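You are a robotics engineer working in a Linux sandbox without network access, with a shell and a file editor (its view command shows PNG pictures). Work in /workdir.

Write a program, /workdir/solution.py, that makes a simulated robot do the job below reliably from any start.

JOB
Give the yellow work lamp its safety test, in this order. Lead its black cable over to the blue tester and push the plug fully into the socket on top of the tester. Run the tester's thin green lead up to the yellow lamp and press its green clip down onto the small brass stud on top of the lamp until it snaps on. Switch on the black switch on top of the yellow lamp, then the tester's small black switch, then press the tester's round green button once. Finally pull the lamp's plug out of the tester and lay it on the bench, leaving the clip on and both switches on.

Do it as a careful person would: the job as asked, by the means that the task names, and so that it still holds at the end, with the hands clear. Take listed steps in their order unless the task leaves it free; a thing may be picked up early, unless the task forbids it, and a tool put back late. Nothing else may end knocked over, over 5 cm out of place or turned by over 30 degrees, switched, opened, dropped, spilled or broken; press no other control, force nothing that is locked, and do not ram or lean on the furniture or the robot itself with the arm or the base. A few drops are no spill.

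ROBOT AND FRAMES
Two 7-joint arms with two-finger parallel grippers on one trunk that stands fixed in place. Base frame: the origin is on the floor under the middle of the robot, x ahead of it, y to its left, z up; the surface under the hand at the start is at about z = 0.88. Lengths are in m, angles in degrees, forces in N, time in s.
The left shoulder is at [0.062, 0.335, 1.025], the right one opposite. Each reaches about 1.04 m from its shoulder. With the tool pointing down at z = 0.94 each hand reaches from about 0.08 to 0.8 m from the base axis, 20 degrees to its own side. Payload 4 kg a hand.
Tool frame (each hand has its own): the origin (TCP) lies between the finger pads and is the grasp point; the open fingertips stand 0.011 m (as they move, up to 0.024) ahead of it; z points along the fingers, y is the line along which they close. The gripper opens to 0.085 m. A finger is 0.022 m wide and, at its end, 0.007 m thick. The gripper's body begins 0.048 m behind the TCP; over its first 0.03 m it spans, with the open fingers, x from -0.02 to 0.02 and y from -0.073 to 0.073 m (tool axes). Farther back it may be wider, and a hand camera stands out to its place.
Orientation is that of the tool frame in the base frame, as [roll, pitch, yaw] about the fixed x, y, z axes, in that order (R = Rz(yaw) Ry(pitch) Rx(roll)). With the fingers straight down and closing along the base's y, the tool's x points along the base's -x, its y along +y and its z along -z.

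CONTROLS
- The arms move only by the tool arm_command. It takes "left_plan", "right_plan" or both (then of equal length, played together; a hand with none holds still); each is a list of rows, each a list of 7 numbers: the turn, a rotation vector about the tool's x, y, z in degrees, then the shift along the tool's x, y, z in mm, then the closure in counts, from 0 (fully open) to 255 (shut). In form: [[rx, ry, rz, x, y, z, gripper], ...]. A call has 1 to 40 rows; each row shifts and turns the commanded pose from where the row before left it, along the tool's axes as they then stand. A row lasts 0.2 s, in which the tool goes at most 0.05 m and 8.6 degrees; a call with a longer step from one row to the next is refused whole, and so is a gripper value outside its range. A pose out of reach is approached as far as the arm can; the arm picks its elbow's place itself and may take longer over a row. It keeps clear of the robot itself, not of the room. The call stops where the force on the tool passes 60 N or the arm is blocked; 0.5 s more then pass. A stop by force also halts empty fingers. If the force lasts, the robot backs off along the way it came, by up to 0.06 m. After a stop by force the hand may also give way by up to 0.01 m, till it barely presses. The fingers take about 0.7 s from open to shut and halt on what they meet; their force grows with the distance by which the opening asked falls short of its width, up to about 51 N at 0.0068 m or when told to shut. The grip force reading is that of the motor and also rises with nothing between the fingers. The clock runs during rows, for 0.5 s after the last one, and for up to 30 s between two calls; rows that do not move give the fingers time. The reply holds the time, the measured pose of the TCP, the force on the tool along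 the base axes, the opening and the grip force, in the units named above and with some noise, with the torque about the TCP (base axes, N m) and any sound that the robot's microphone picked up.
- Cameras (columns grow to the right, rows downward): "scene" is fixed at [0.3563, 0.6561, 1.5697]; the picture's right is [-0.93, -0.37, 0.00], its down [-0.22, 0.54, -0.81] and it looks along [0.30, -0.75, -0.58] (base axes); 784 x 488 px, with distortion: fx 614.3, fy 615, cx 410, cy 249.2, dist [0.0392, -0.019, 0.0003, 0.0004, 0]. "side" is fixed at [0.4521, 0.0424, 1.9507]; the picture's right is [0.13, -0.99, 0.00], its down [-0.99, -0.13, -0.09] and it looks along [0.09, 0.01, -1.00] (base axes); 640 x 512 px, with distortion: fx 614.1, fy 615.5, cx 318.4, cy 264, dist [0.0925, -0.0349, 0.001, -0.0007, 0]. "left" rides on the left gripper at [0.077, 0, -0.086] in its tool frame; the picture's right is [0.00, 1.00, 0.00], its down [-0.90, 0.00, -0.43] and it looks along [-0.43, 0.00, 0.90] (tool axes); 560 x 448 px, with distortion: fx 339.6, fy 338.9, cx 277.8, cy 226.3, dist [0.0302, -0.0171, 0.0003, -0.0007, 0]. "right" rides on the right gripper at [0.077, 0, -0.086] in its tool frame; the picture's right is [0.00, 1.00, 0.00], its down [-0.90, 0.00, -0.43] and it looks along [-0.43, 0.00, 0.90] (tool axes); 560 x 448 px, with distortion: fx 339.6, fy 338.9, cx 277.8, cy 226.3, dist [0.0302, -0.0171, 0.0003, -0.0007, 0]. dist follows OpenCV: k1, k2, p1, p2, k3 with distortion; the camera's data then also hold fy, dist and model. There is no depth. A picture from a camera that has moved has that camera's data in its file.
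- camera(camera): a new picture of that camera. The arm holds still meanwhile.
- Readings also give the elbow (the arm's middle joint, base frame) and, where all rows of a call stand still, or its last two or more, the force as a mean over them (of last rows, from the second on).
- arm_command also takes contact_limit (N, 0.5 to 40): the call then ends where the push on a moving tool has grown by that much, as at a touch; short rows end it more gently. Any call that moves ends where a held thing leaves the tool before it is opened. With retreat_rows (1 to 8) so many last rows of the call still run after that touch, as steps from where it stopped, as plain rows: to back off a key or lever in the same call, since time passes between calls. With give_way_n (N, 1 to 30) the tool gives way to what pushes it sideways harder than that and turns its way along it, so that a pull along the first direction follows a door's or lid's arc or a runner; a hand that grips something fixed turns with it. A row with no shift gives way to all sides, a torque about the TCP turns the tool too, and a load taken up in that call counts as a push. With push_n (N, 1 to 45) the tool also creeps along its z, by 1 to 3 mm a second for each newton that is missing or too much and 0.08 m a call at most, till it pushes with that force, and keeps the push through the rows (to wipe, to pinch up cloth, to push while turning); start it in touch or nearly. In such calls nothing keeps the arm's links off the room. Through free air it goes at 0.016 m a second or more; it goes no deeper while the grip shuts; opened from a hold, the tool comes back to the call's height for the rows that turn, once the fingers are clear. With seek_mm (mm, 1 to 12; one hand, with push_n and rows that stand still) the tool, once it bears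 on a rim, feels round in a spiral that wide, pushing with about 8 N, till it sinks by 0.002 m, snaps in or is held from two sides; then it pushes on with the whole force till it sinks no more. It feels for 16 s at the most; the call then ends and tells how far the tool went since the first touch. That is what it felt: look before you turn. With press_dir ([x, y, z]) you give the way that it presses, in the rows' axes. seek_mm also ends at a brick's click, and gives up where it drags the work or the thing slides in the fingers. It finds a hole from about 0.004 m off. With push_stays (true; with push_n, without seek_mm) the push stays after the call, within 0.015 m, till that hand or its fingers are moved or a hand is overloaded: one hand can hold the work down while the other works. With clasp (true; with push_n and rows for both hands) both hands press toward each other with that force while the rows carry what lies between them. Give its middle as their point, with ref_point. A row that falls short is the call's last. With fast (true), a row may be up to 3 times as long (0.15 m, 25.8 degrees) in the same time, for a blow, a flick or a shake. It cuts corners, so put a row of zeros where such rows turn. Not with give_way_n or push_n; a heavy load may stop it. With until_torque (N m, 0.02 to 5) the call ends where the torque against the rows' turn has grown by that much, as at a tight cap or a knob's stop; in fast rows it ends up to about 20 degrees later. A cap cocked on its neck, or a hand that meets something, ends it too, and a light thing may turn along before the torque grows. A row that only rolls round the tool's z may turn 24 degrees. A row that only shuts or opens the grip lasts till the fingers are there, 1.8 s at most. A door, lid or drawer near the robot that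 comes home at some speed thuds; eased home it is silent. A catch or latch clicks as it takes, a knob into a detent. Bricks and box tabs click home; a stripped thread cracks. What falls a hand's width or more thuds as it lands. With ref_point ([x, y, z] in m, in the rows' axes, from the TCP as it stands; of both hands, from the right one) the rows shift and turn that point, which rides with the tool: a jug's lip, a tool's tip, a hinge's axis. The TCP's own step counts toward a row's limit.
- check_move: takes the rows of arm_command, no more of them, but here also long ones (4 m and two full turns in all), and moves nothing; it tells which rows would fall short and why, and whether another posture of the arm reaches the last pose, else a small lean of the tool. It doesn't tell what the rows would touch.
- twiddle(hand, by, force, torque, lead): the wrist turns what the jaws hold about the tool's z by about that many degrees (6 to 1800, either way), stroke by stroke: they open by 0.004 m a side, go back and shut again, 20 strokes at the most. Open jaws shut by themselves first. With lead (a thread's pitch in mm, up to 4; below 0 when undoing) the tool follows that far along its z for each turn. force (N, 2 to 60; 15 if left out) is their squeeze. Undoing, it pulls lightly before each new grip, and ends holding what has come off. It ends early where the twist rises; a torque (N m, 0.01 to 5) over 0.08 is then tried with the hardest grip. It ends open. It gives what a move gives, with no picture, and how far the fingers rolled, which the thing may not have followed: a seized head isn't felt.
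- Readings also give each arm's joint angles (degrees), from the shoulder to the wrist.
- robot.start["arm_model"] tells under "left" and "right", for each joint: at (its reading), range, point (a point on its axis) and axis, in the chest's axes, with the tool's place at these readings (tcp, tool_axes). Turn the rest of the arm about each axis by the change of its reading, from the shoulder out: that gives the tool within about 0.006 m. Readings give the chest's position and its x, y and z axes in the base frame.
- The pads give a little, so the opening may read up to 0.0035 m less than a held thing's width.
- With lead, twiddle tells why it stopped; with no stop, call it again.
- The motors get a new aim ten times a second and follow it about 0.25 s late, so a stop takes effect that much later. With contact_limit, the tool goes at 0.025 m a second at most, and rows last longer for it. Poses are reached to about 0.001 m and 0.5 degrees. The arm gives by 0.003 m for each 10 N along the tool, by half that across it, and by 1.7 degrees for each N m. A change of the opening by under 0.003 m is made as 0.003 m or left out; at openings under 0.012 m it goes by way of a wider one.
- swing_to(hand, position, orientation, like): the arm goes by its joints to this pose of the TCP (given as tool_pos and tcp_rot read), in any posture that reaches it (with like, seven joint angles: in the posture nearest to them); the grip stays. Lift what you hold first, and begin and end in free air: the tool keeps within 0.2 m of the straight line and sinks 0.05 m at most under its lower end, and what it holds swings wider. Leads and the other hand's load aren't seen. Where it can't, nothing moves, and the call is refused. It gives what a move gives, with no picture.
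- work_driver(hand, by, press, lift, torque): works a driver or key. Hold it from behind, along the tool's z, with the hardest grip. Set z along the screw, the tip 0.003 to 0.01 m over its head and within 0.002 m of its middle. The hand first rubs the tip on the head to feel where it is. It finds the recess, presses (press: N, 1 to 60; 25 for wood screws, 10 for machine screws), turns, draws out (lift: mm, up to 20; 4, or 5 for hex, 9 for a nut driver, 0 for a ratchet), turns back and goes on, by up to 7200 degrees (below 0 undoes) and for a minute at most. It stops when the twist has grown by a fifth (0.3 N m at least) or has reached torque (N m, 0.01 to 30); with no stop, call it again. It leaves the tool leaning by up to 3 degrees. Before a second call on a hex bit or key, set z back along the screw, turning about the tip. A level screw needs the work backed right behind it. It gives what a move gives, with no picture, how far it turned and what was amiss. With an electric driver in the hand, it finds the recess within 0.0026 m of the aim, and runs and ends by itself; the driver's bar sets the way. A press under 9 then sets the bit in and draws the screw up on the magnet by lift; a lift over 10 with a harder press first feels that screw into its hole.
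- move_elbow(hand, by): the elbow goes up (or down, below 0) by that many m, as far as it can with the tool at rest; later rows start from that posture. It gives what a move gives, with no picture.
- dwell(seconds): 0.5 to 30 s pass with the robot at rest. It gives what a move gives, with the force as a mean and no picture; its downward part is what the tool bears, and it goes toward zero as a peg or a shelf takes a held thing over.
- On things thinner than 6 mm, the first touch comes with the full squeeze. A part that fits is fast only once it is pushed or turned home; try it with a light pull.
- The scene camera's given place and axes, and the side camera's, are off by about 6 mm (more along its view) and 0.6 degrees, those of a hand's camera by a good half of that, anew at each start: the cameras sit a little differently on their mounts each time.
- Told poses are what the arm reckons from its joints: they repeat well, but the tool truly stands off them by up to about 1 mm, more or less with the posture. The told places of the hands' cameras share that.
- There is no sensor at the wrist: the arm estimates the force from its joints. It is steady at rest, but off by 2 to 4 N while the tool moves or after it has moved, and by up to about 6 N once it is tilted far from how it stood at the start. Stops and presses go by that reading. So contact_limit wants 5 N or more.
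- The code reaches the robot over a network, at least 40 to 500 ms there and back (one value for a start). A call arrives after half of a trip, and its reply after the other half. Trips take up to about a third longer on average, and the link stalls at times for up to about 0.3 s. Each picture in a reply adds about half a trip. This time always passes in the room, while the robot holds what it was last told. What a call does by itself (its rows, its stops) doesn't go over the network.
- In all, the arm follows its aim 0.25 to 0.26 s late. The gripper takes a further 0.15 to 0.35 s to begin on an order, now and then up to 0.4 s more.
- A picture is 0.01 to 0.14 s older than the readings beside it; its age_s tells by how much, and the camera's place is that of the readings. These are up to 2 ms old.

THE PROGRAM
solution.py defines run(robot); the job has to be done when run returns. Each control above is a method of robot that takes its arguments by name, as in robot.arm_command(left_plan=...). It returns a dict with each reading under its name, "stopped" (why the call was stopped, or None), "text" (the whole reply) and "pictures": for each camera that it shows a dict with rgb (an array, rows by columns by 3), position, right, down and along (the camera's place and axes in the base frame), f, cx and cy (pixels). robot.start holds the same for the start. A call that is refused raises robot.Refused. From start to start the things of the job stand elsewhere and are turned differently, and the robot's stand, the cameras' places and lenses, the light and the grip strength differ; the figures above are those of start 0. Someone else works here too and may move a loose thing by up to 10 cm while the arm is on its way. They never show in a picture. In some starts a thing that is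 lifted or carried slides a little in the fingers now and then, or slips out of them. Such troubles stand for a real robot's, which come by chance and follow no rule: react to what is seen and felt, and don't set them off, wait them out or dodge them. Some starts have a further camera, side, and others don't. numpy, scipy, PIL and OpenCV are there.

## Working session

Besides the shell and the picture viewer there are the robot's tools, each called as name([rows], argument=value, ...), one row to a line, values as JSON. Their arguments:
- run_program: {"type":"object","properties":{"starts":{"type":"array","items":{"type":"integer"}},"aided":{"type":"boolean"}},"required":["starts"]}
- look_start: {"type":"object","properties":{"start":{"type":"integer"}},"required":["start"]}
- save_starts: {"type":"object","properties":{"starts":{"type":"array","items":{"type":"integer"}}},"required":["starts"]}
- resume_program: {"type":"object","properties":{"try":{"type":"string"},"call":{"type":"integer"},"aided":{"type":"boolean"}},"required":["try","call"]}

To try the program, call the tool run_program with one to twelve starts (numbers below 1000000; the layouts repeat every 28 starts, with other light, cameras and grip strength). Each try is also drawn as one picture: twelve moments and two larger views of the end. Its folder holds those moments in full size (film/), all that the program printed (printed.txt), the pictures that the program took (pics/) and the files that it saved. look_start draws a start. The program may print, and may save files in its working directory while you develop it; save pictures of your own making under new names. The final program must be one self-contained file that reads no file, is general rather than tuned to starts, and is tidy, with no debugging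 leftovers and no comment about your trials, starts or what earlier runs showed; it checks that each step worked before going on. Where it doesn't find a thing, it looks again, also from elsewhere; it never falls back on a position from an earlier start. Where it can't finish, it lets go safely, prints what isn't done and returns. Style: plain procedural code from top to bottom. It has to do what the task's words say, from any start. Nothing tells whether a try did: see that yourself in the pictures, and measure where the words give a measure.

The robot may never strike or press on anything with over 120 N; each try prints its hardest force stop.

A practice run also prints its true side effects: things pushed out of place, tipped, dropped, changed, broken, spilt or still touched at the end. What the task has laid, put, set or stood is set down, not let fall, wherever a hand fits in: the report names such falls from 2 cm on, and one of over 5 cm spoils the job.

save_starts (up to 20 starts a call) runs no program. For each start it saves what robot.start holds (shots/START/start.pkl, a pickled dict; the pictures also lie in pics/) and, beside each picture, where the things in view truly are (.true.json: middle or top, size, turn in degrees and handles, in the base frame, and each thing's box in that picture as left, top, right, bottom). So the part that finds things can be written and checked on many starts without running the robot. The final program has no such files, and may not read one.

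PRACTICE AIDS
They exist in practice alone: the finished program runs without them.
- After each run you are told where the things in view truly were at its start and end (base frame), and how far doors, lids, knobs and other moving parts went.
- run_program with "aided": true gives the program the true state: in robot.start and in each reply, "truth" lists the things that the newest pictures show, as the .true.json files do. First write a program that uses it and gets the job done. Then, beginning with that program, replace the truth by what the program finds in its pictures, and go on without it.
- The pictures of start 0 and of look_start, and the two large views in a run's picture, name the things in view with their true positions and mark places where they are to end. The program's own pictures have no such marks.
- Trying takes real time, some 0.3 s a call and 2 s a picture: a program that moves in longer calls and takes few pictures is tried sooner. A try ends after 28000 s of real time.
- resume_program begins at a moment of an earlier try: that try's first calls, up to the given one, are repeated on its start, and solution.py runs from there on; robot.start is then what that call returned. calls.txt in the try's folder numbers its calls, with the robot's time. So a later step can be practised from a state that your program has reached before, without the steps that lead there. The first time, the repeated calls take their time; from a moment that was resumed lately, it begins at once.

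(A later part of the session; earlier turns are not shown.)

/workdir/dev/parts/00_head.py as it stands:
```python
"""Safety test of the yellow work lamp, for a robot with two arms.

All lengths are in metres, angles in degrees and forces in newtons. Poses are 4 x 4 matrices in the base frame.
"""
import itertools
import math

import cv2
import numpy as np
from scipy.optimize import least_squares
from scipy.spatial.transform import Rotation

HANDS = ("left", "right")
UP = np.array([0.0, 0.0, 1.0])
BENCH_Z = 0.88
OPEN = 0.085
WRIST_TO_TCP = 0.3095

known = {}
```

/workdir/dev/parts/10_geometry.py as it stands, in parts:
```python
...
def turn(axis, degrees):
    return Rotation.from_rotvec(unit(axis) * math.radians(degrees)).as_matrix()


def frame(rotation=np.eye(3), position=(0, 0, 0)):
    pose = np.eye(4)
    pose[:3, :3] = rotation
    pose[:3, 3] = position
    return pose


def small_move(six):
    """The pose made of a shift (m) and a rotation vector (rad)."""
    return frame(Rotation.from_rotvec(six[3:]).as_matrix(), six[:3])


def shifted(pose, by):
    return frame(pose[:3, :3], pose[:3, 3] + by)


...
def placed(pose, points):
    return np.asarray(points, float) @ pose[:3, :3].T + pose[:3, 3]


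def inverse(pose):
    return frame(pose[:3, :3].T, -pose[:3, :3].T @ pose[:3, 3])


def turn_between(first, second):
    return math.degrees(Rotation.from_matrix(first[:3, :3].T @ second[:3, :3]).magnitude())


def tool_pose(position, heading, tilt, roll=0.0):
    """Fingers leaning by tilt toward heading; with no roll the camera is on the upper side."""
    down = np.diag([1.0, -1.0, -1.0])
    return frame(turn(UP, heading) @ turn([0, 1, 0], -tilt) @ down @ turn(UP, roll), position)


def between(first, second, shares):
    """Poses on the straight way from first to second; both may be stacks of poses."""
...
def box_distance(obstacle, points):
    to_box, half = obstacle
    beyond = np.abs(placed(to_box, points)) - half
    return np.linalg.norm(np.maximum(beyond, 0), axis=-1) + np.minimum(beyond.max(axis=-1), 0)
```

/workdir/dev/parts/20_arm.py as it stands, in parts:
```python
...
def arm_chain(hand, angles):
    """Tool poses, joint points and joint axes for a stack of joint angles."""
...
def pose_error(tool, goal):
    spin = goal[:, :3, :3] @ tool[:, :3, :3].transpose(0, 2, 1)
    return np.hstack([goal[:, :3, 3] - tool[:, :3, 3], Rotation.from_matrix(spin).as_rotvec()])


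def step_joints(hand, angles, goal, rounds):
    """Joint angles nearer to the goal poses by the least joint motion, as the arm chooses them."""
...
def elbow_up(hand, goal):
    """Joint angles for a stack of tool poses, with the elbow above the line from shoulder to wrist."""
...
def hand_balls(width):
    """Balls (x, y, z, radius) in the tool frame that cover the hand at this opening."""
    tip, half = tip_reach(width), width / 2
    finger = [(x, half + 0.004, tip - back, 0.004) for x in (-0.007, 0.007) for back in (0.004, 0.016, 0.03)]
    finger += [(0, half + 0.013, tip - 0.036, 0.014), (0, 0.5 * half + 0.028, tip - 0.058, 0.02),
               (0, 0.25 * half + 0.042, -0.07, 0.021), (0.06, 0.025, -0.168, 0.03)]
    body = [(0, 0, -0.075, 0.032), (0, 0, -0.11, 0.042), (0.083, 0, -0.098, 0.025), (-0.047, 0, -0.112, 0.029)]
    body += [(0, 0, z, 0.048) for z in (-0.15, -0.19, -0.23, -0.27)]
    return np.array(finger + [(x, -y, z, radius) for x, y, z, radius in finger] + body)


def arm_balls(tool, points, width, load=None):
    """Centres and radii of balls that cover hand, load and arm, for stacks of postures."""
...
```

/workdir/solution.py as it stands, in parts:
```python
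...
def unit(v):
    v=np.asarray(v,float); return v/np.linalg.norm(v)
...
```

View /tmp/v/a.png

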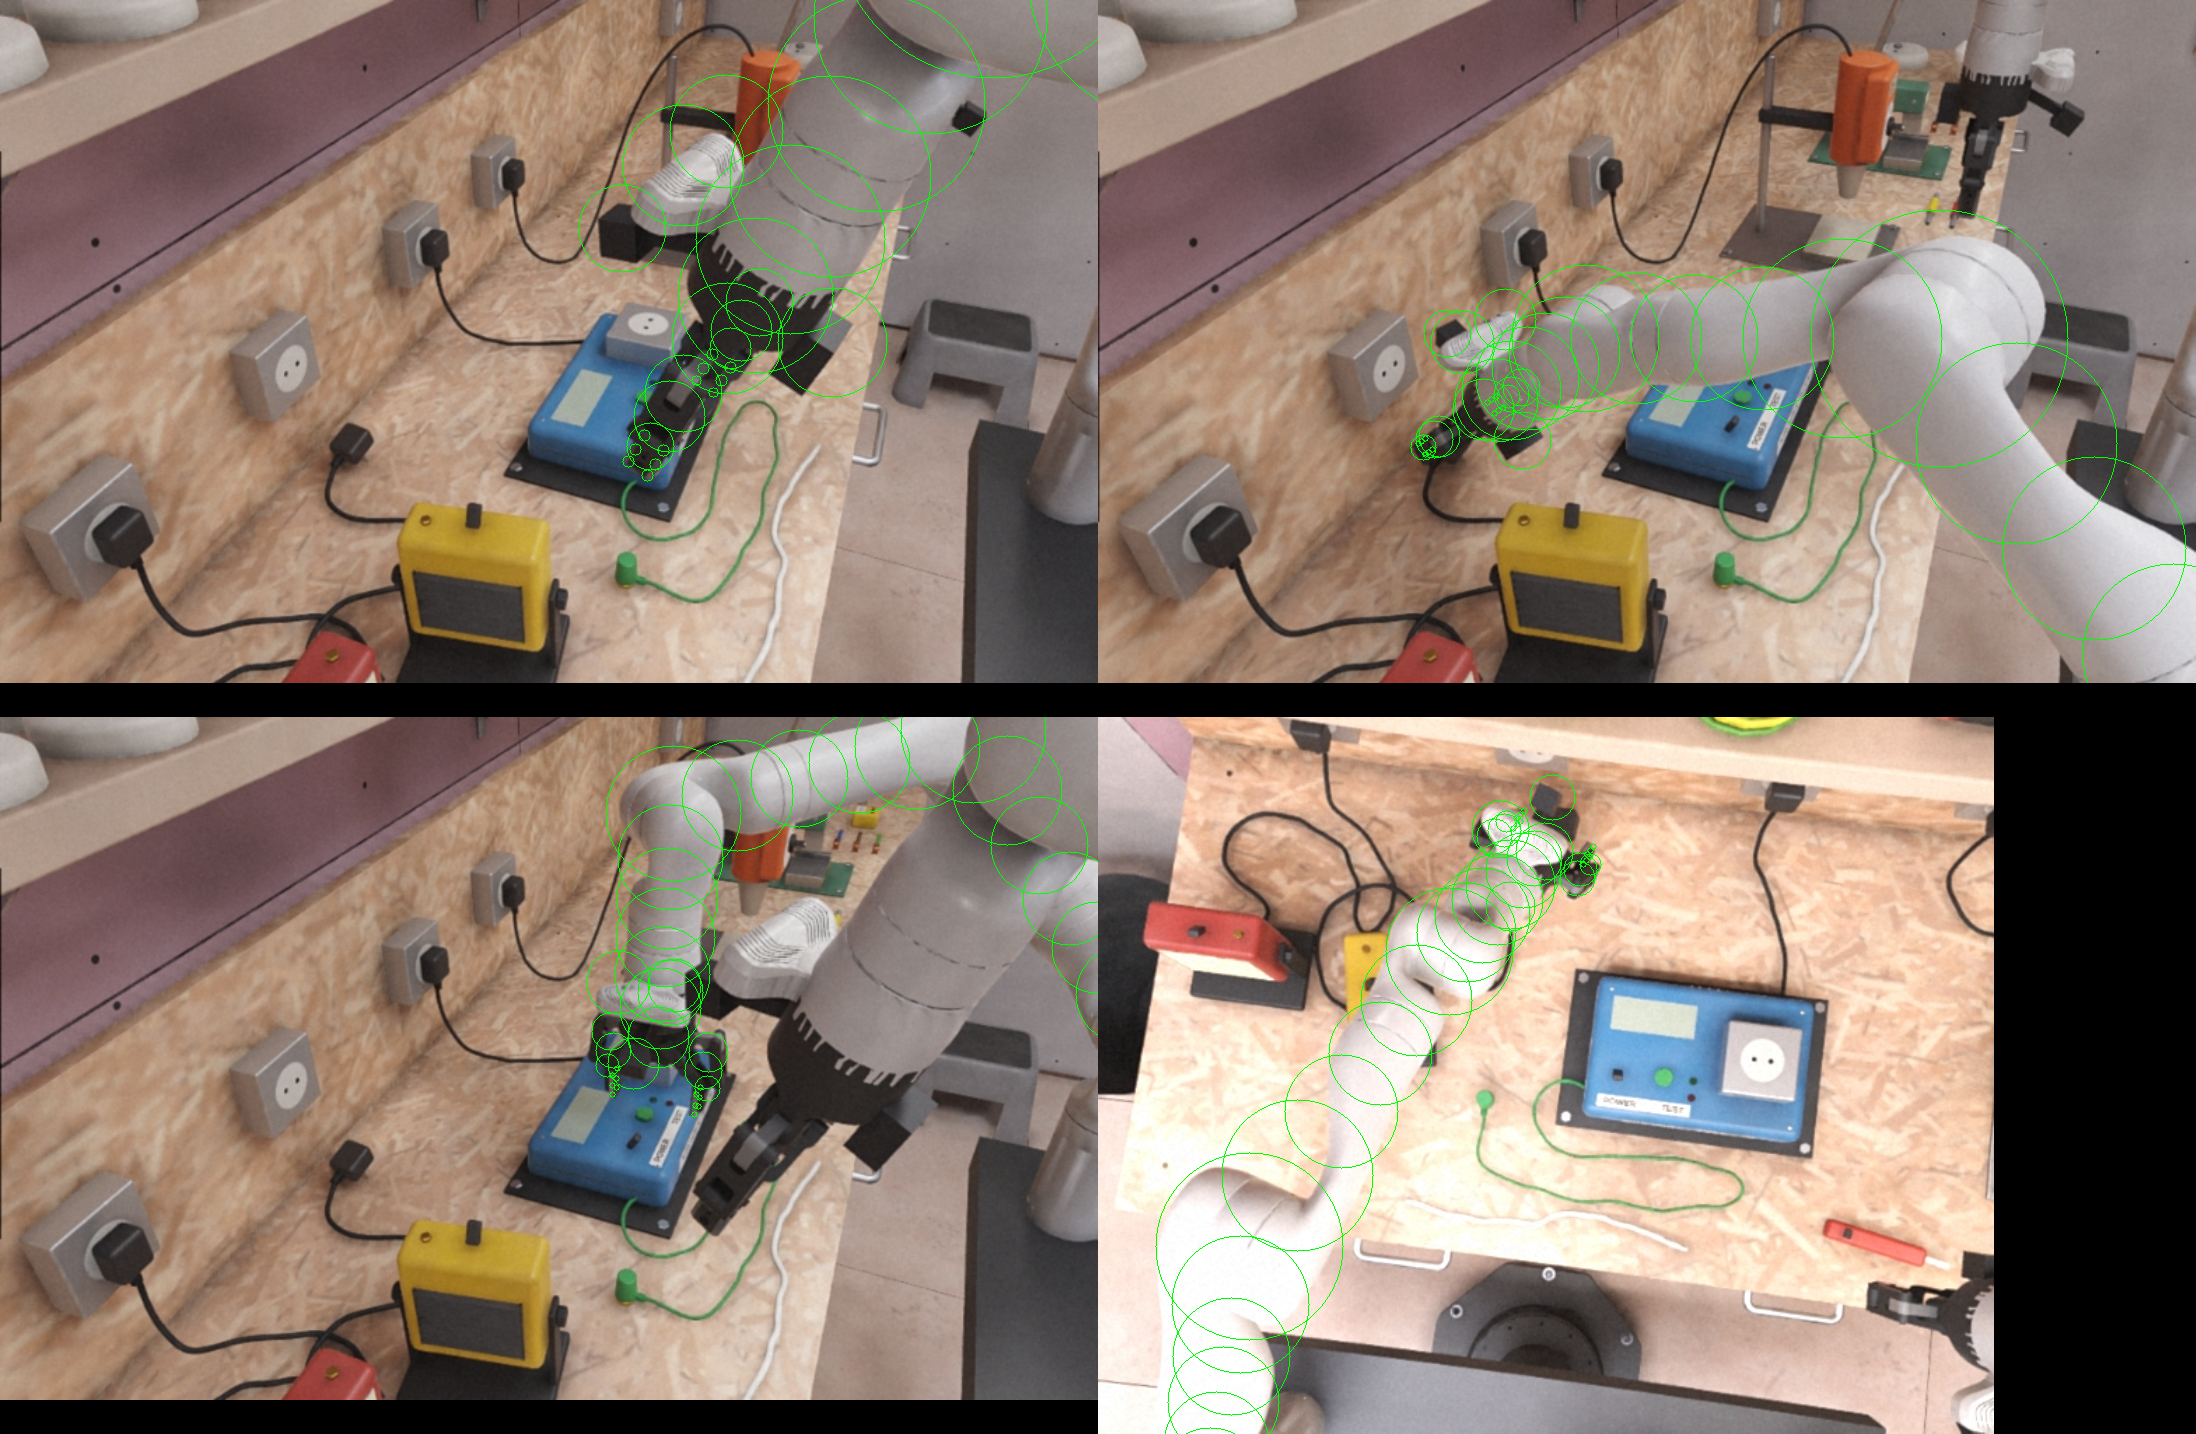

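```bash
cd /workdir/dev/parts; python3 - <<'E'
s=open('20_arm.py').read()
s=s.replace("(0.06, 0.025, -0.168, 0.03)]","(0.06, 0.027, -0.172, 0.034), (-0.048, 0.01, -0.1, 0.021)]").replace("(-0.047, 0, -0.112, 0.029)]","(-0.048, 0, -0.125, 0.027)]")
open('20_arm.py','w').write(s)
E
cat > 30_room.py <<'E'


# ---------------------------------------------------------------- what the arms must keep off

def obstacles(leave_out=()):
    """Boxes round the furniture and round the things found so far, with some room to spare."""
    boxes = {"bench": box(frame(), (0.24, -2, 0.7), (1.2, 0.7, BENCH_Z)),
             "trunk": box(frame(), (-0.2, -0.42, 0.7), (0.17, 0.42, 0.9))}
    if "tester" in known:
        for name, (low, high) in FIXTURES.items():
            boxes[name] = box(known["tester"], low, high)
    for name in ("lamp", "other lamp"):
        if name in known:
            spare = 0.0 if name == "lamp" else 0.012
            for part, (low, high) in LAMP_PARTS.items():
                boxes[f"{name} {part}"] = box(known[name], np.array(low) - spare, np.array(high) + spare)
    if "clip" in known:
        boxes["clip"] = box(known["clip"], (-0.014, -0.014, -0.017), (0.014, 0.014, 0.019))
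    if "plug" in known:
        boxes["plug"] = box(known["plug"], -PLUG_HALF - 0.002, PLUG_HALF + 0.002)
    return [obstacle for name, obstacle in boxes.items() if name not in leave_out]


def clearance(hand, angles, width, load=None, leave_out=()):
    """Least room between the arm and anything else for a stack of postures; negative past a joint's limit."""
    tool, points, _ = arm_chain(hand, angles)
    centres, radii = arm_balls(tool, points, width, load)
    room = np.full(len(angles), 0.2)
    for obstacle in obstacles(leave_out):
        room = np.minimum(room, (box_distance(obstacle, centres) - radii).min(axis=1))
    if "other arm" not in leave_out:
        other = other_hand(hand)
        other_tool, other_points, _ = arm_chain(other, joints(other)[None])
        other_centres, other_radii = arm_balls(other_tool, other_points, OPEN)
        big = other_radii > 0.012
        gaps = cdist(centres.reshape(-1, 3), other_centres[0, big]) - other_radii[big]
        room = np.minimum(room, (gaps.min(axis=1).reshape(len(angles), -1) - radii).min(axis=1) - 0.025)
    limits = np.array(known["model"][hand]["range"]) + [3, -3]
    limits[3, 0] = 16.0
    outside = ((angles < limits[:, 0]) | (angles > limits[:, 1])).any(axis=1)
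    return np.where(outside, -1.0, room)


def room_at(hand, poses, width, load=None, leave_out=()):
    """Clearance at each of these tool poses with the elbow up, negative where it is out of reach."""
    poses = np.asarray(poses).reshape(-1, 4, 4)
    room = np.full(len(poses), -1.0)
    wrist = poses[:, :3, 3] - WRIST_TO_TCP * poses[:, :3, 2]
    near = np.flatnonzero(np.linalg.norm(wrist - shoulder(hand), axis=1) < 0.73)
    if len(near):
        angles = elbow_up(hand, poses[near])
        reached = np.abs(pose_error(arm_chain(hand, angles)[0], poses[near])).max(axis=1) < 0.001
        reached &= np.abs(angles[:, 5]) > 10
        room[near] = np.where(reached, clearance(hand, angles, width, load, leave_out + ("other arm",)), -1.0)
    return room


def trace(hand, routes, width, load=None, leave_out=()):
    """Plays routes (lists of poses from the present one on) on the model; gives a cost each, infinite if blocked."""
    routes = np.asarray(routes)
    angles = np.tile(joints(hand), (len(routes), 1))
    first = arm_chain(hand, angles[:1])[0][0]
    least = min(0.001, clearance(hand, angles[:1], width, load, leave_out)[0] - 0.001)
    cost, alive, behind = np.zeros(len(routes)), np.arange(len(routes)), np.tile(first, (len(routes), 1, 1))
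    for leg in range(routes.shape[1]):
        error = pose_error(behind, routes[:, leg])
        length = np.linalg.norm(error[:, :3], axis=1) + 0.15 * np.linalg.norm(error[:, 3:], axis=1)
        steps = int(length[alive].max() / 0.02) + 1
        for goal in between(behind, routes[:, leg], np.arange(1, steps + 1) / steps):
            moved = step_joints(hand, angles[alive], goal[alive], 3)
            room = clearance(hand, moved, width, load, leave_out)
            fine = np.abs(pose_error(arm_chain(hand, moved)[0], goal[alive])).max(axis=1) < 0.002
            swing = np.abs(moved - angles[alive]).max(axis=1)
            cramped = np.clip(1 - room / 0.04, 0, 1) ** 2 + np.clip(1 - moved[:, 3] / 30, 0, 1)
            cost[alive] += length[alive] / steps * (1 + 6 * cramped) + 0.001 * swing
            angles[alive] = moved
            alive = alive[fine & (room > least) & (swing < 25)]
            if not len(alive):
                return np.full(len(routes), np.inf)
        behind = routes[:, leg]
    return np.where(np.isin(np.arange(len(routes)), alive), cost, np.inf)


def detours(hand, goal, count, spread):
    """Routes to goal over two poses on the way, scattered round the straight way and round the joints' way."""
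    start, random = aim(hand), known["random"]
    shares = np.array([[1 / 3], [2 / 3]])
    by_joints = arm_chain(hand, joints(hand) * (1 - shares) + elbow_up(hand, goal[None]) * shares)[0]
    ways = [np.array(between(start, goal, shares[:, 0])), by_joints]
    routes = [[*way, goal] for way in ways]
    for index in range(count):
        size = spread * random.uniform(0.15, 1)
        common = random.normal(0, 0.08, 3) + [-0.03, 0, 0.08]
        vias = []
        for via, end in zip(ways[index % 2], (start, goal)):
            near_end = via[:3, 3] + random.uniform(0, 1) * (end[:3, 3] - via[:3, 3])
            spin = Rotation.from_rotvec(size * random.normal(0, 0.25, 3)).as_matrix()
            vias.append(frame(spin @ via[:3, :3], near_end + size * (common + random.normal(0, 0.04, 3))))
        routes.append([*vias, goal])
    return np.array(routes)
E
cat > 40_motion.py <<'E'


# ---------------------------------------------------------------- moving the arms

def other_hand(hand):
    return HANDS[hand == "left"]


def shoulder(hand):
    return np.array(known["model"][hand]["point"][1]) + known["chest"]


def joints(hand):
    return np.array(known["reading"][f"{hand}_joint angles"], float)


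def measured(hand):
    reading = known["reading"]
    rotation = Rotation.from_euler("xyz", reading[f"{hand}_tcp_rot"], degrees=True).as_matrix()
    return frame(rotation, reading[f"{hand}_tool_pos"])


def aim(hand):
    """The pose that the hand was last told to take."""
    return known["aim"][hand]


def force(hand):
    return np.array(known["reading"][f"{hand}_wrist_force"], float)


def opening(hand):
    return known["reading"][f"{hand}_width"]


def send(hand, rows, **options):
    """Plays rows on one hand; tells whether they ran to their end."""
    for first in range(0, len(rows), 40):
        plan = [[float(value) for value in row] + [known["closure"][hand]] for row in rows[first:first + 40]]
        known["reading"] = known["robot"].arm_command(**{f"{hand}_plan": plan}, **options)
        if known["reading"]["stopped"] or "push_n" in options:
            known["aim"][hand] = measured(hand)
            return not known["reading"]["stopped"]
    return True


def rows_along(start, poses, pace):
    rows = []
    for goal in poses:
        shift = goal[:3, 3] - start[:3, 3]
        spin = Rotation.from_matrix(start[:3, :3].T @ goal[:3, :3]).as_rotvec(degrees=True)
        count = int(max(np.linalg.norm(shift) / pace, np.linalg.norm(spin) / min(8.0, 300 * pace))) + 1
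        for pose in between(start, goal, np.arange(count) / count):
            rows.append(np.r_[spin / count, 1000 * pose[:3, :3].T @ shift / count])
        start = goal
    return rows


def move(hand, *poses, pace=0.035, **options):
    """Straight moves through these poses, at pace metres a row; tells whether nothing stopped them."""
    rows = rows_along(aim(hand), poses, pace)
    known["aim"][hand] = poses[-1]
    return send(hand, rows + [np.zeros(6)], **options)


def forget_strain(hand):
    """In free air: makes the aim agree with the arm again, if a touch has left them apart."""
    if np.linalg.norm(aim(hand)[:3, 3] - measured(hand)[:3, 3]) > 0.003 or turn_between(aim(hand), measured(hand)) > 1.5:
        known["aim"][hand] = measured(hand)


def settle_at(hand, goal, pace=0.015):
    """Moves to a pose in free air and takes out what the arm misses it by."""
    move(hand, goal, pace=pace)
    for _ in range(3):
        if np.linalg.norm(goal[:3, 3] - measured(hand)[:3, 3]) < 0.0005 and turn_between(goal, measured(hand)) < 0.5:
            break
        move(hand, aim(hand) @ inverse(measured(hand)) @ goal)


def set_fingers(hand, width):
    known["closure"][hand] = int(np.clip(round(255 * (1 - width / OPEN)), 0, 255))
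    send(hand, [np.zeros(6)])


def raise_elbow(hand):
    ideal = arm_chain(hand, elbow_up(hand, aim(hand)[None]))[1][0, 3]
    elbow = np.array(known["reading"][f"{hand}_elbow"])
    if np.linalg.norm(ideal - elbow) > 0.06 and ideal[2] - elbow[2] > 0.005:
        try:
            known["reading"] = known["robot"].move_elbow(hand=hand, by=float(ideal[2] - elbow[2]))
        except known["robot"].Refused:
            return


def travel(hand, goal, load=None, leave_out=(), pace=0.035, extra_cost=None):
    """Takes the hand to a pose by a way that is clear of everything known; tells whether it got there."""
    forget_strain(hand)
    for count, spread in ((40, 0.7), (200, 1.3), (400, 1.8)):
        routes = detours(hand, goal, count, spread)
        cost = trace(hand, routes, opening(hand), load, leave_out)
        if extra_cost:
            cost = cost + [extra_cost(route) for route in routes]
        if np.isfinite(cost.min()):
            arrived = move(hand, *routes[np.argmin(cost)], pace=pace)
            arrived = arrived and np.linalg.norm(goal[:3, 3] - measured(hand)[:3, 3]) < 0.008
            if arrived:
                raise_elbow(hand)
            return arrived
    return False


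def rest_pose(hand):
    side = 1 if hand == "left" else -1
    return tool_pose((0.42, side * 0.36, 1.27), 0, 35)


def swing_to_rest(hand):
    """Swings a hand that is well above the bench to its rest, in the posture with the elbow up."""
    goal = rest_pose(hand)
    known["reading"] = known["robot"].swing_to(
        hand=hand, position=goal[:3, 3].tolist(), like=elbow_up(hand, goal[None])[0].tolist(),
        orientation=Rotation.from_matrix(goal[:3, :3]).as_euler("xyz", degrees=True).tolist())
    known["aim"][hand] = measured(hand)


def park(hand):
    """Takes an empty hand back to its rest."""
    goal = rest_pose(hand)
    if np.linalg.norm(aim(hand)[:3, 3] - goal[:3, 3]) > 0.01 or turn_between(aim(hand), goal) > 3:
        if not travel(hand, goal):
            return False
    if np.abs(joints(hand) - elbow_up(hand, goal[None])[0]).max() > 20:
        swing_to_rest(hand)
    return True
E
cat > 50_camera.py <<'E'


# ---------------------------------------------------------------- cameras

def take_picture(camera):
    """A new view: the picture, the camera's corrected pose and, for a hand camera, the hand's state."""
    view = dict(known["robot"].camera(camera=camera)["pictures"][camera], camera=camera)
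    view["told"] = frame(unit([view["right"], view["down"], view["along"]]).T, view["position"])
    view["pose"] = view["told"] @ known["mount error"].get(camera, np.eye(4))
    view["arms"] = {hand: (joints(hand), opening(hand)) for hand in HANDS}
    if camera in HANDS:
        view["tool"] = measured(camera)
    return view


def project(view, points):
    local = (np.asarray(points, float) - view["pose"][:3, 3]) @ view["pose"][:3, :3]
    depth = np.maximum(local[..., 2], 1e-3)
    x, y = np.clip(local[..., 0] / depth, -1.5, 1.5), np.clip(local[..., 1] / depth, -1.5, 1.5)
    k1, k2, p1, p2, k3 = view.get("dist", np.zeros(5))
    square = x * x + y * y
    scale = 1 + square * (k1 + square * (k2 + square * k3))
    return np.stack([view["f"] * (x * scale + 2 * p1 * x * y + p2 * (square + 2 * x * x)) + view["cx"],
                     view.get("fy", view["f"]) * (y * scale + p1 * (square + 2 * y * y) + 2 * p2 * x * y) + view["cy"]], -1)


def camera_rays(view, pixels):
    """Directions of these pixels in the camera's own axes."""
    lens = np.array([[view["f"], 0, view["cx"]], [0, view.get("fy", view["f"]), view["cy"]], [0, 0, 1]])
    flat = cv2.undistortPoints(np.asarray(pixels, float).reshape(-1, 1, 2), lens, np.array(view.get("dist", np.zeros(5))))
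    return unit(np.c_[flat[:, 0], np.ones(len(flat))])


def on_plane(pose, rays, height):
    """Where rays from a camera pose meet a level plane."""
    rays = rays @ pose[:3, :3].T
    return pose[:3, 3] + rays * ((height - pose[2, 3]) / rays[:, 2])[:, None]


def pixels_at(view, pixels, height):
    return on_plane(view["pose"], camera_rays(view, pixels), height)


def sample(image, pixels):
    """Image values at a grid or list of pixel positions; zero outside the picture."""
    grid = np.asarray(pixels, np.float32).reshape(len(pixels), -1, 2)
    return cv2.remap(np.asarray(image, np.float32), grid[..., 0], grid[..., 1], cv2.INTER_LINEAR)


def viewing_pose(target, distance, heading, tilt, roll=0.0):
    """The tool pose from which the hand camera has target in clear view, just beyond the fingertips."""
    pose = tool_pose(target, heading, tilt, roll)
    return shifted(pose, -pose[:3, :3] @ (CAMERA_PLACE + distance * CAMERA_SIGHT))


def calibrate(hand, views):
    """Finds how the hand camera sits on its mount, from the grain of the bench as seen from several poses."""
    finder = cv2.SIFT_create(1500, contrastThreshold=0.008)
    features = []
    for view in views:
        spots, looks = finder.detectAndCompute(cv2.cvtColor(view["rgb"], cv2.COLOR_RGB2GRAY), None)
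        features.append((camera_rays(view, [spot.pt for spot in spots]), looks))
    pairs = []
    for first, second in itertools.combinations(range(len(views)), 2):
        matches = cv2.BFMatcher(crossCheck=True).match(features[first][1], features[second][1])
        rays = features[first][0][[m.queryIdx for m in matches]], features[second][0][[m.trainIdx for m in matches]]
        gap = on_plane(views[first]["told"], rays[0], BENCH_Z) - on_plane(views[second]["told"], rays[1], BENCH_Z)
        close = np.linalg.norm(gap, axis=1) < 0.02
        pairs.append((views[first]["told"], rays[0][close], views[second]["told"], rays[1][close]))

    def misfit(guess):
        error, height = small_move(guess[:6]), BENCH_Z + guess[6]
        gaps = [(on_plane(one @ error, rays, height) - on_plane(two @ error, others, height))[:, :2].ravel()
                for one, rays, two, others in pairs]
        return np.concatenate(gaps + [guess * [0.1, 0.1, 0.1, 0.05, 0.05, 0.05, 0.2]])

    guess = np.zeros(7)
    for scale in (0.004, 0.0015, 0.0005):
        guess = least_squares(misfit, guess, loss="cauchy", f_scale=scale, x_scale=0.001).x
    known["mount error"][hand] = small_move(guess[:6])
    for view in views:
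        view["pose"] = view["told"] @ known["mount error"][hand]
    return guess, misfit(guess)
E
python3 - <<'E'
s=open('00_head.py').read()
s=s.replace("from scipy.spatial.transform","from scipy.spatial.distance import cdist\nfrom scipy.spatial.transform")
s=s.replace("\nknown = {}\n",'''CAMERA_PLACE = np.array([0.077, 0.0, -0.086])
CAMERA_SIGHT = np.array([-0.34, 0.0, 0.94])

# The tester's frame lies on the bench under its socket; the tester is bolted to the bench.
FIXTURES = {
    "tester": ((-0.082, -0.062, 0.0), (0.082, 0.202, 0.061)),
    "plate": ((-0.1, -0.08, 0.0), (0.1, 0.222, 0.008)),
    "socket": ((-0.043, -0.043, 0.0), (0.043, 0.043, 0.097)),
    "tester switch": ((-0.05, 0.15, 0.0), (-0.01, 0.17, 0.082)),
    "button": ((-0.043, 0.092, 0.0), (-0.017, 0.118, 0.07)),
    "wall": ((0.335, -2.0, 0.0), (0.6, 1.0, 1.0)),
    "shelf": ((0.095, -2.0, 0.515), (0.6, 0.72, 0.8)),
    "free outlet": ((0.295, 0.247, 0.112), (0.4, 0.343, 0.208)),
    "tester's outlet": ((0.265, -0.025, 0.09), (0.4, 0.075, 0.208)),
    "lamp's outlet": ((0.265, 0.515, 0.09), (0.4, 0.615, 0.208)),
    "heat gun": ((-0.125, -0.48, 0.0), (0.2, -0.345, 0.37)),
    "heat gun's lead": ((0.15, -0.42, 0.0), (0.4, -0.165, 0.26)),
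}

# A lamp's frame lies on the bench under its middle; x points to the stud, y to its back.
LAMP_PARTS = {
    "head": ((-0.067, -0.026, 0.0), (0.067, 0.026, 0.171)),
    "yoke": ((-0.08, -0.016, 0.0), (0.08, 0.016, 0.135)),
    "foot": ((-0.07, -0.052, 0.0), (0.07, 0.052, 0.014)),
    "switch": ((-0.008, -0.016, 0.17), (0.008, 0.016, 0.193)),
}

# The plug's frame lies in the middle of its body; the pins point along -z and the cable leaves along -y.
PLUG_HALF = np.array([0.018, 0.02, 0.0145])

known = {}
''')
open('00_head.py','w').write(s)
E
cd /workdir; cat > dev/dbg.py <<'E'


def T(name):
    for t in known.get("truth", []):
        if t["name"] == name: return t
def note(tag, h):
    r = known["reading"]
    print(tag, h, 't', r['time_s'], np.round(measured(h)[:3, 3], 4), r[h + '_tcp_rot'], 'q', np.round(joints(h)).astype(int).tolist(), 'F', r[h + '_wrist_force'], 'T', r[h + '_ft_torque'], 'w', r[h + '_width'],
          [l[:110] for l in r['text'].split('\n') if not l.startswith(('left_', 'right_', 'left joints', 'right joints', 'chest', 'time_s', 'stops so'))])
def begin(robot, model=None):
    known.update(robot=robot, reading=robot.start, model=robot.start.get("arm_model", model), chest=np.array(robot.start["chest position"]),
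                 random=np.random.default_rng(0), closure={h: 0 for h in HANDS})
    known["mount error"] = {}
    known["aim"] = {h: measured(h) for h in HANDS}
    known["truth"] = robot.start.get("truth", [])
def truth_frames():
    o = T('test outlet on top of the appliance tester')['centre']
    known['tester'] = frame(position=(o[0], o[1], BENCH_Z))
    l = T('yellow task lamp'); known['lamp'] = frame(turn(UP, l['yaw']), (l['centre'][0], l['centre'][1], BENCH_Z))
    known['other lamp'] = frame(turn(UP, -90), (o[0] + 0.05, o[1] + 0.625, BENCH_Z))
def best_views(hand, target, distance, wants):
    out = []
    for h0, t0 in wants:
        c = [(h, t) for h in range(-150, 151, 15) for t in range(0, 71, 10)]
        poses = [viewing_pose(target, distance, h, t) for h, t in c]
        room = room_at(hand, poses, OPEN)
        cost = [abs(h - h0) / 2 + abs(t - t0) + (1000 if r < 0.02 else 0) for (h, t), r in zip(c, room)]
        if min(cost) < 1000: out.append(poses[int(np.argmin(cost))])
    return out
E
cat > dev/x_collect.py <<'E'

import pickle
def run(robot):
    begin(robot); truth_frames()
    saved = {'truth': known['truth'], 'model': known['model']}
    for h in HANDS:
        if measured(h)[2, 3] < 1.2: move(h, shifted(measured(h), [0, 0, 0.07]))
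        swing_to_rest(h); note('rest', h)
    saved['fixed'] = [take_picture(c) for c in robot.start['pictures'] if c not in HANDS]
    for h in HANDS:
        s = 1 if h == 'left' else -1
        views = []
        for p, hd, tl in [((0.45, 0.22, 1.27), -10, 50), ((0.5, 0.12, 1.25), -30, 35), ((0.45, 0.12, 1.2), 0, 10), ((0.47, 0.15, 1.17), -90, 15), ((0.45, 0.2, 1.17), 80, 15)]:
            ok = travel(h, tool_pose((p[0], p[1] * s, p[2]), hd * s, tl)); note(f'cal {ok}', h)
            views.append(take_picture(h))
        g, r = calibrate(h, views); print(np.round(g[:3] * 1000, 2), np.round(np.degrees(g[3:6]), 2), round(g[6] * 1000, 2), len(r), np.median(np.abs(r)))
        saved[h + ' cal'] = views
        def shoot(name, target, distance, wants):
            saved[h + ' ' + name] = []
            for pose in best_views(h, target, distance, wants):
                ok = travel(h, pose); note(f'{name} {ok}', h)
                if ok: saved[h + ' ' + name].append(take_picture(h))
        plug = np.array(T('yellow task lamp plug')['centre']) + [0, 0, 0.008]
        if h == 'left':
            shoot('lamp', placed(known['lamp'], (0.02, 0, 0.17)), 0.19, [(-45, 20), (30, 20), (0, 45)])
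            shoot('clip', placed(known['tester'], (-0.08, 0.315, 0.017)), 0.19, [(-60, 45), (40, 20), (0, 60)])
        else:
            shoot('tester', placed(known['tester'], (-0.01, 0.07, 0.08)), 0.26, [(-30, 20), (30, 20), (90, 20)])
        shoot('plug', plug, 0.19, [(-50, 45), (50, 45), (0, 20), (0, 60)])
        print(park(h)); note('park', h)
    pickle.dump(saved, open('views.pkl', 'wb'))
E
cat > dev/build.sh <<'E'
#!/bin/bash
cd /workdir
if [ -n "$1" ]; then cat $(ls dev/parts/*.py | grep -v 99_) dev/dbg.py "$@" > solution.py; else cat dev/parts/*.py > solution.py; fi
python3 -m py_compile solution.py && wc -l solution.py
E
chmod +x dev/build.sh; dev/build.sh dev/x_collect.py
```

```text
608 solution.py
```

run_program(starts=[0], aided=true)

```text
start 0: the program ran to its end; ended at 160 s after 71 calls; force stops 0; side effects: none; picture: runs/008_start0/film.png
truly, at the start (base frame, m): yellow task lamp plug middle [0.871, 0.069, 0.902], turned 174.0 degrees; test outlet on top of the appliance tester middle [0.6, -0.195, 0.958], turned 90.0 degrees; yellow task lamp middle [0.613, 0.248, 0.967], turned 11.0 degrees; yellow task lamp switch middle [0.614, 0.243, 1.06], turned to -0.0 degrees (shut 0.0, open 60.0); appliance tester power switch middle [0.565, -0.035, 0.95], turned to -0.0 degrees (shut 0.0, open 60.0); appliance tester test button middle [0.57, -0.09, 0.944], slid to -0.0 (shut 0.0, open 0.004); voltage pen switch middle [0.417, -0.333, 0.908], turned to -0.0 degrees (shut 0.0, open 60.0); voltage pen middle [0.407, -0.385, 0.891], turned 170.0 degrees; heat gun dial middle [0.505, -0.6, 1.095], turned to 0.0 degrees (shut 0.0, open 120.0); earth test lead middle [0.459, -0.034, 0.883]; electrician bench second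 drawer middle [0.526, -0.312, 0.762], slid to 0.0 (shut 0.0, open 0.34); white flex offcut middle [0.382, 0.025, 0.883]; green earth clip middle [0.52, 0.12, 0.897], turned -90.0 degrees; heat gun lead middle [0.762, -0.528, 1.041]
truly, at the end (base frame, m): yellow task lamp plug middle [0.871, 0.069, 0.902], turned 174.0 degrees; test outlet on top of the appliance tester middle [0.6, -0.195, 0.958], turned 90.0 degrees; yellow task lamp middle [0.613, 0.248, 0.967], turned 11.0 degrees; yellow task lamp switch middle [0.614, 0.243, 1.06], turned to -0.0 degrees (shut 0.0, open 60.0); appliance tester power switch middle [0.565, -0.035, 0.95], turned to -0.0 degrees (shut 0.0, open 60.0); appliance tester test button middle [0.57, -0.09, 0.944], slid to -0.0 (shut 0.0, open 0.004); heat gun dial middle [0.505, -0.6, 1.095], turned to 0.0 degrees (shut 0.0, open 120.0); red task lamp switch middle [0.645, 0.43, 1.06], turned to -0.0 degrees (shut 0.0, open 60.0); voltage pen switch middle [0.417, -0.333, 0.908], turned to -0.0 degrees (shut 0.0, open 60.0); voltage pen middle [0.407, -0.385, 0.891], turned 170.0 degrees; red task lamp middle [0.65, 0.43, 0.967], turned -90.0 degrees; ceiling rose middle [0.76, 0.41, 1.467], turned -89.0 degrees; ceiling rose middle [0.76, 0.31, 1.467], turned -89.0 degrees; cross screwdriver middle [0.753, -0.25, 1.465], turned -92.0 degrees; ceiling rose middle [0.76, 0.21, 1.467], turned -88.0 degrees; heat gun lead middle [0.762, -0.528, 1.041]
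truly, parts that move: yellow task lamp switch turns from 0 (shut) to 60 (open) degrees: -0 at the start, -0 to -0 on the way, -0 at the end; appliance tester power switch turns from 0 (shut) to 60 (open) degrees: -0 at the start, -0 to -0 on the way, -0 at the end; appliance tester test button slides from 0 (shut) to 4 (open) mm: -0 at the start, -0 to -0 on the way, -0 at the end; voltage pen switch turns from 0 (shut) to 60 (open) degrees: -0 at the start, -0 to -0 on the way, -0 at the end; heat gun dial turns from 0 (shut) to 120 (open) degrees: 0 at the start, 0 to 0 on the way, 0 at the end; electrician bench second drawer slides from 0 (shut) to 340 (open) mm: 0 at the start, 0 to 0 on the way, 0 at the end; red task lamp switch turns from 0 (shut) to 60 (open) degrees: -0 at the start, -0 to -0 on the way, -0 at the end; electrician bench first drawer slides from 0 (shut) to 340 (open) mm: 0 at the start, 0 to 0 on the way, 0 at the end
, 29, 41, -16, 59, -16] F [1.1, 1.5, -1.2] T [-0.06, 0.01, -0.13] w 0.0853 []
plug True left t 91.2 [0.7847 0.0697 0.9456] [-179.7, -60.0, -0.4] q [39, 46, 16, 89, -67, -19, 42] F [2.5, -0.1, -1.9] T [0.1, -0.17, 0.11] w 0.0853 []
True
park left t 96.9 [0.4202 0.3611 1.2703] [180.0, -34.8, 0.1] q [2, -16, 7, 88, -1, 73, 5] F [0.6, 1.3, -1.9] T [-0.15, -0.15, -0.09] w 0.0853 []
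cal True right t 99.3 [ 0.4497 -0.2192  1.2705] [-179.8, -49.7, 9.7] q [-5, -20, -16, 100, -5, 50, -1] F [-1.2, -1.8, 0.2] T [0.22, -0.2, 0.23] w 0.0853 []
cal True right t 102.1 [ 0.5001 -0.1193  1.2507] [-179.9, -35.0, 30.0] q [3, 1, -20, 78, -4, 66, 8] F [-1.0, -0.9, 0.8] T [0.11, -0.19, 0.26] w 0.0853 []
cal True right t 105.0 [ 0.4502 -0.1195  1.2012] [-179.9, -9.8, -0.1] q [16, 14, -22, 64, 11, 95, -36] F [-0.3, 0.2, 1.7] T [-0.12, -0.18, 0.08] w 0.0853 []
cal True right t 109.1 [ 0.4706 -0.1494  1.1711] [-179.9, -15.4, 89.7] q [-8, 18, -33, 67, -5, 92, 67] F [-0.7, -0.7, -0.2] T [-0.04, -0.19, -0.15] w 0.0853 []
cal True right t 115.6 [ 0.4504 -0.1992  1.1707] [179.8, -14.7, -79.8] q [20, 17, -12, 66, 18, 103, -109] F [1.3, 1.8, 0.2] T [-0.27, 0.09, -0.04] w 0.0853 []
[-3.52 -1.21 -8.39] [-0.2   0.06 -0.04] 0.23 4491 0.0005125866780398836
tester True right t 119.8 [ 0.5523 -0.1025  1.1133] [-179.7, -19.7, -30.2] q [21, 26, -23, 66, 29, 84, -74] F [-1.5, 0.0, -0.3] T [-0.03, -0.51, 0.08] w 0.0853 []
tester True right t 124.8 [ 0.5528 -0.1458  1.1131] [-179.7, -20.0, 29.8] q [-5, 18, -32, 79, 8, 66, 3] F [-1.1, 0.0, 0.2] T [-0.16, -0.1, 0.19] w 0.0853 []
tester True right t 130.1 [ 0.59   -0.1674  1.1127] [-179.8, -20.4, 89.7] q [-2, 33, -17, 55, -11, 90, 77] F [-1.1, -0.2, -0.5] T [-0.11, -0.16, -0.16] w 0.0853 []
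plug True right t 137.2 [0.7952 0.0904 0.961 ] [-179.6, -49.9, -15.4] q [49, 67, 24, 30, 23, 59, -67] F [-1.3, -1.4, 0.3] T [0.21, -0.01, 0.22] w 0.0853 []
plug True right t 142.5 [0.8221 0.0213 0.9737] [-179.6, -40.1, 44.6] q [13, 57, -18, 44, -4, 44, 29] F [-1.2, -0.8, 0.7] T [-0.01, -0.26, 0.08] w 0.0853 []
plug True right t 145.4 [0.8025 0.0694 0.9743] [-179.8, -39.9, -0.1] q [44, 60, 30, 37, -4, 52, -35] F [-0.2, -1.3, 0.6] T [0.11, -0.15, 0.11] w 0.0853 []
plug True right t 151.0 [0.7849 0.0698 0.9465] [-179.3, -59.6, -0.7] q [50, 55, 20, 68, 64, 25, -98] F [-2.0, -0.2, 0.3] T [-0.07, -0.21, 0.03] w 0.0853 []
True
park right t 159.5 [ 0.4203 -0.3605  1.2699] [-179.9, -34.9, -0.1] q [-7, -16, 2, 88, -5, 73, 9] F [-1.1, -0.7, 1.5] T [0.12, -0.1, 0.17] w 0.0853 []
```

```bash
cd /workdir; ls; ls dev dev/parts runs; wc -l dev/parts/*.py dev/*.py; cat dev/build.sh
```

```text
__pycache__
dev
pics
runs
shots
solution.py
start0
dev:
base.py
build.sh
dbg.py
geo.py
lib.py
mont.py
parts
pm.py
summ.py
t_ik.py
x_collect.py

dev/parts:
00_head.py
10_geometry.py
20_arm.py
30_room.py
40_motion.py
50_camera.py

runs:
003_start0
004_start0
005_start17
006_start17
007_start17
008_start0
   49 dev/parts/00_head.py
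   92 dev/parts/10_geometry.py
   89 dev/parts/20_arm.py
  100 dev/parts/30_room.py
  135 dev/parts/40_motion.py
   83 dev/parts/50_camera.py
   79 dev/base.py
   29 dev/dbg.py
   23 dev/geo.py
    6 dev/lib.py
   13 dev/mont.py
    8 dev/pm.py
   19 dev/summ.py
   25 dev/t_ik.py
   31 dev/x_collect.py
  781 total
#!/bin/bash
cd /workdir
if [ -n "$1" ]; then cat $(ls dev/parts/*.py | grep -v 99_) dev/dbg.py "$@" > solution.py; else cat dev/parts/*.py > solution.py; fi
python3 -m py_compile solution.py && wc -l solution.py
```

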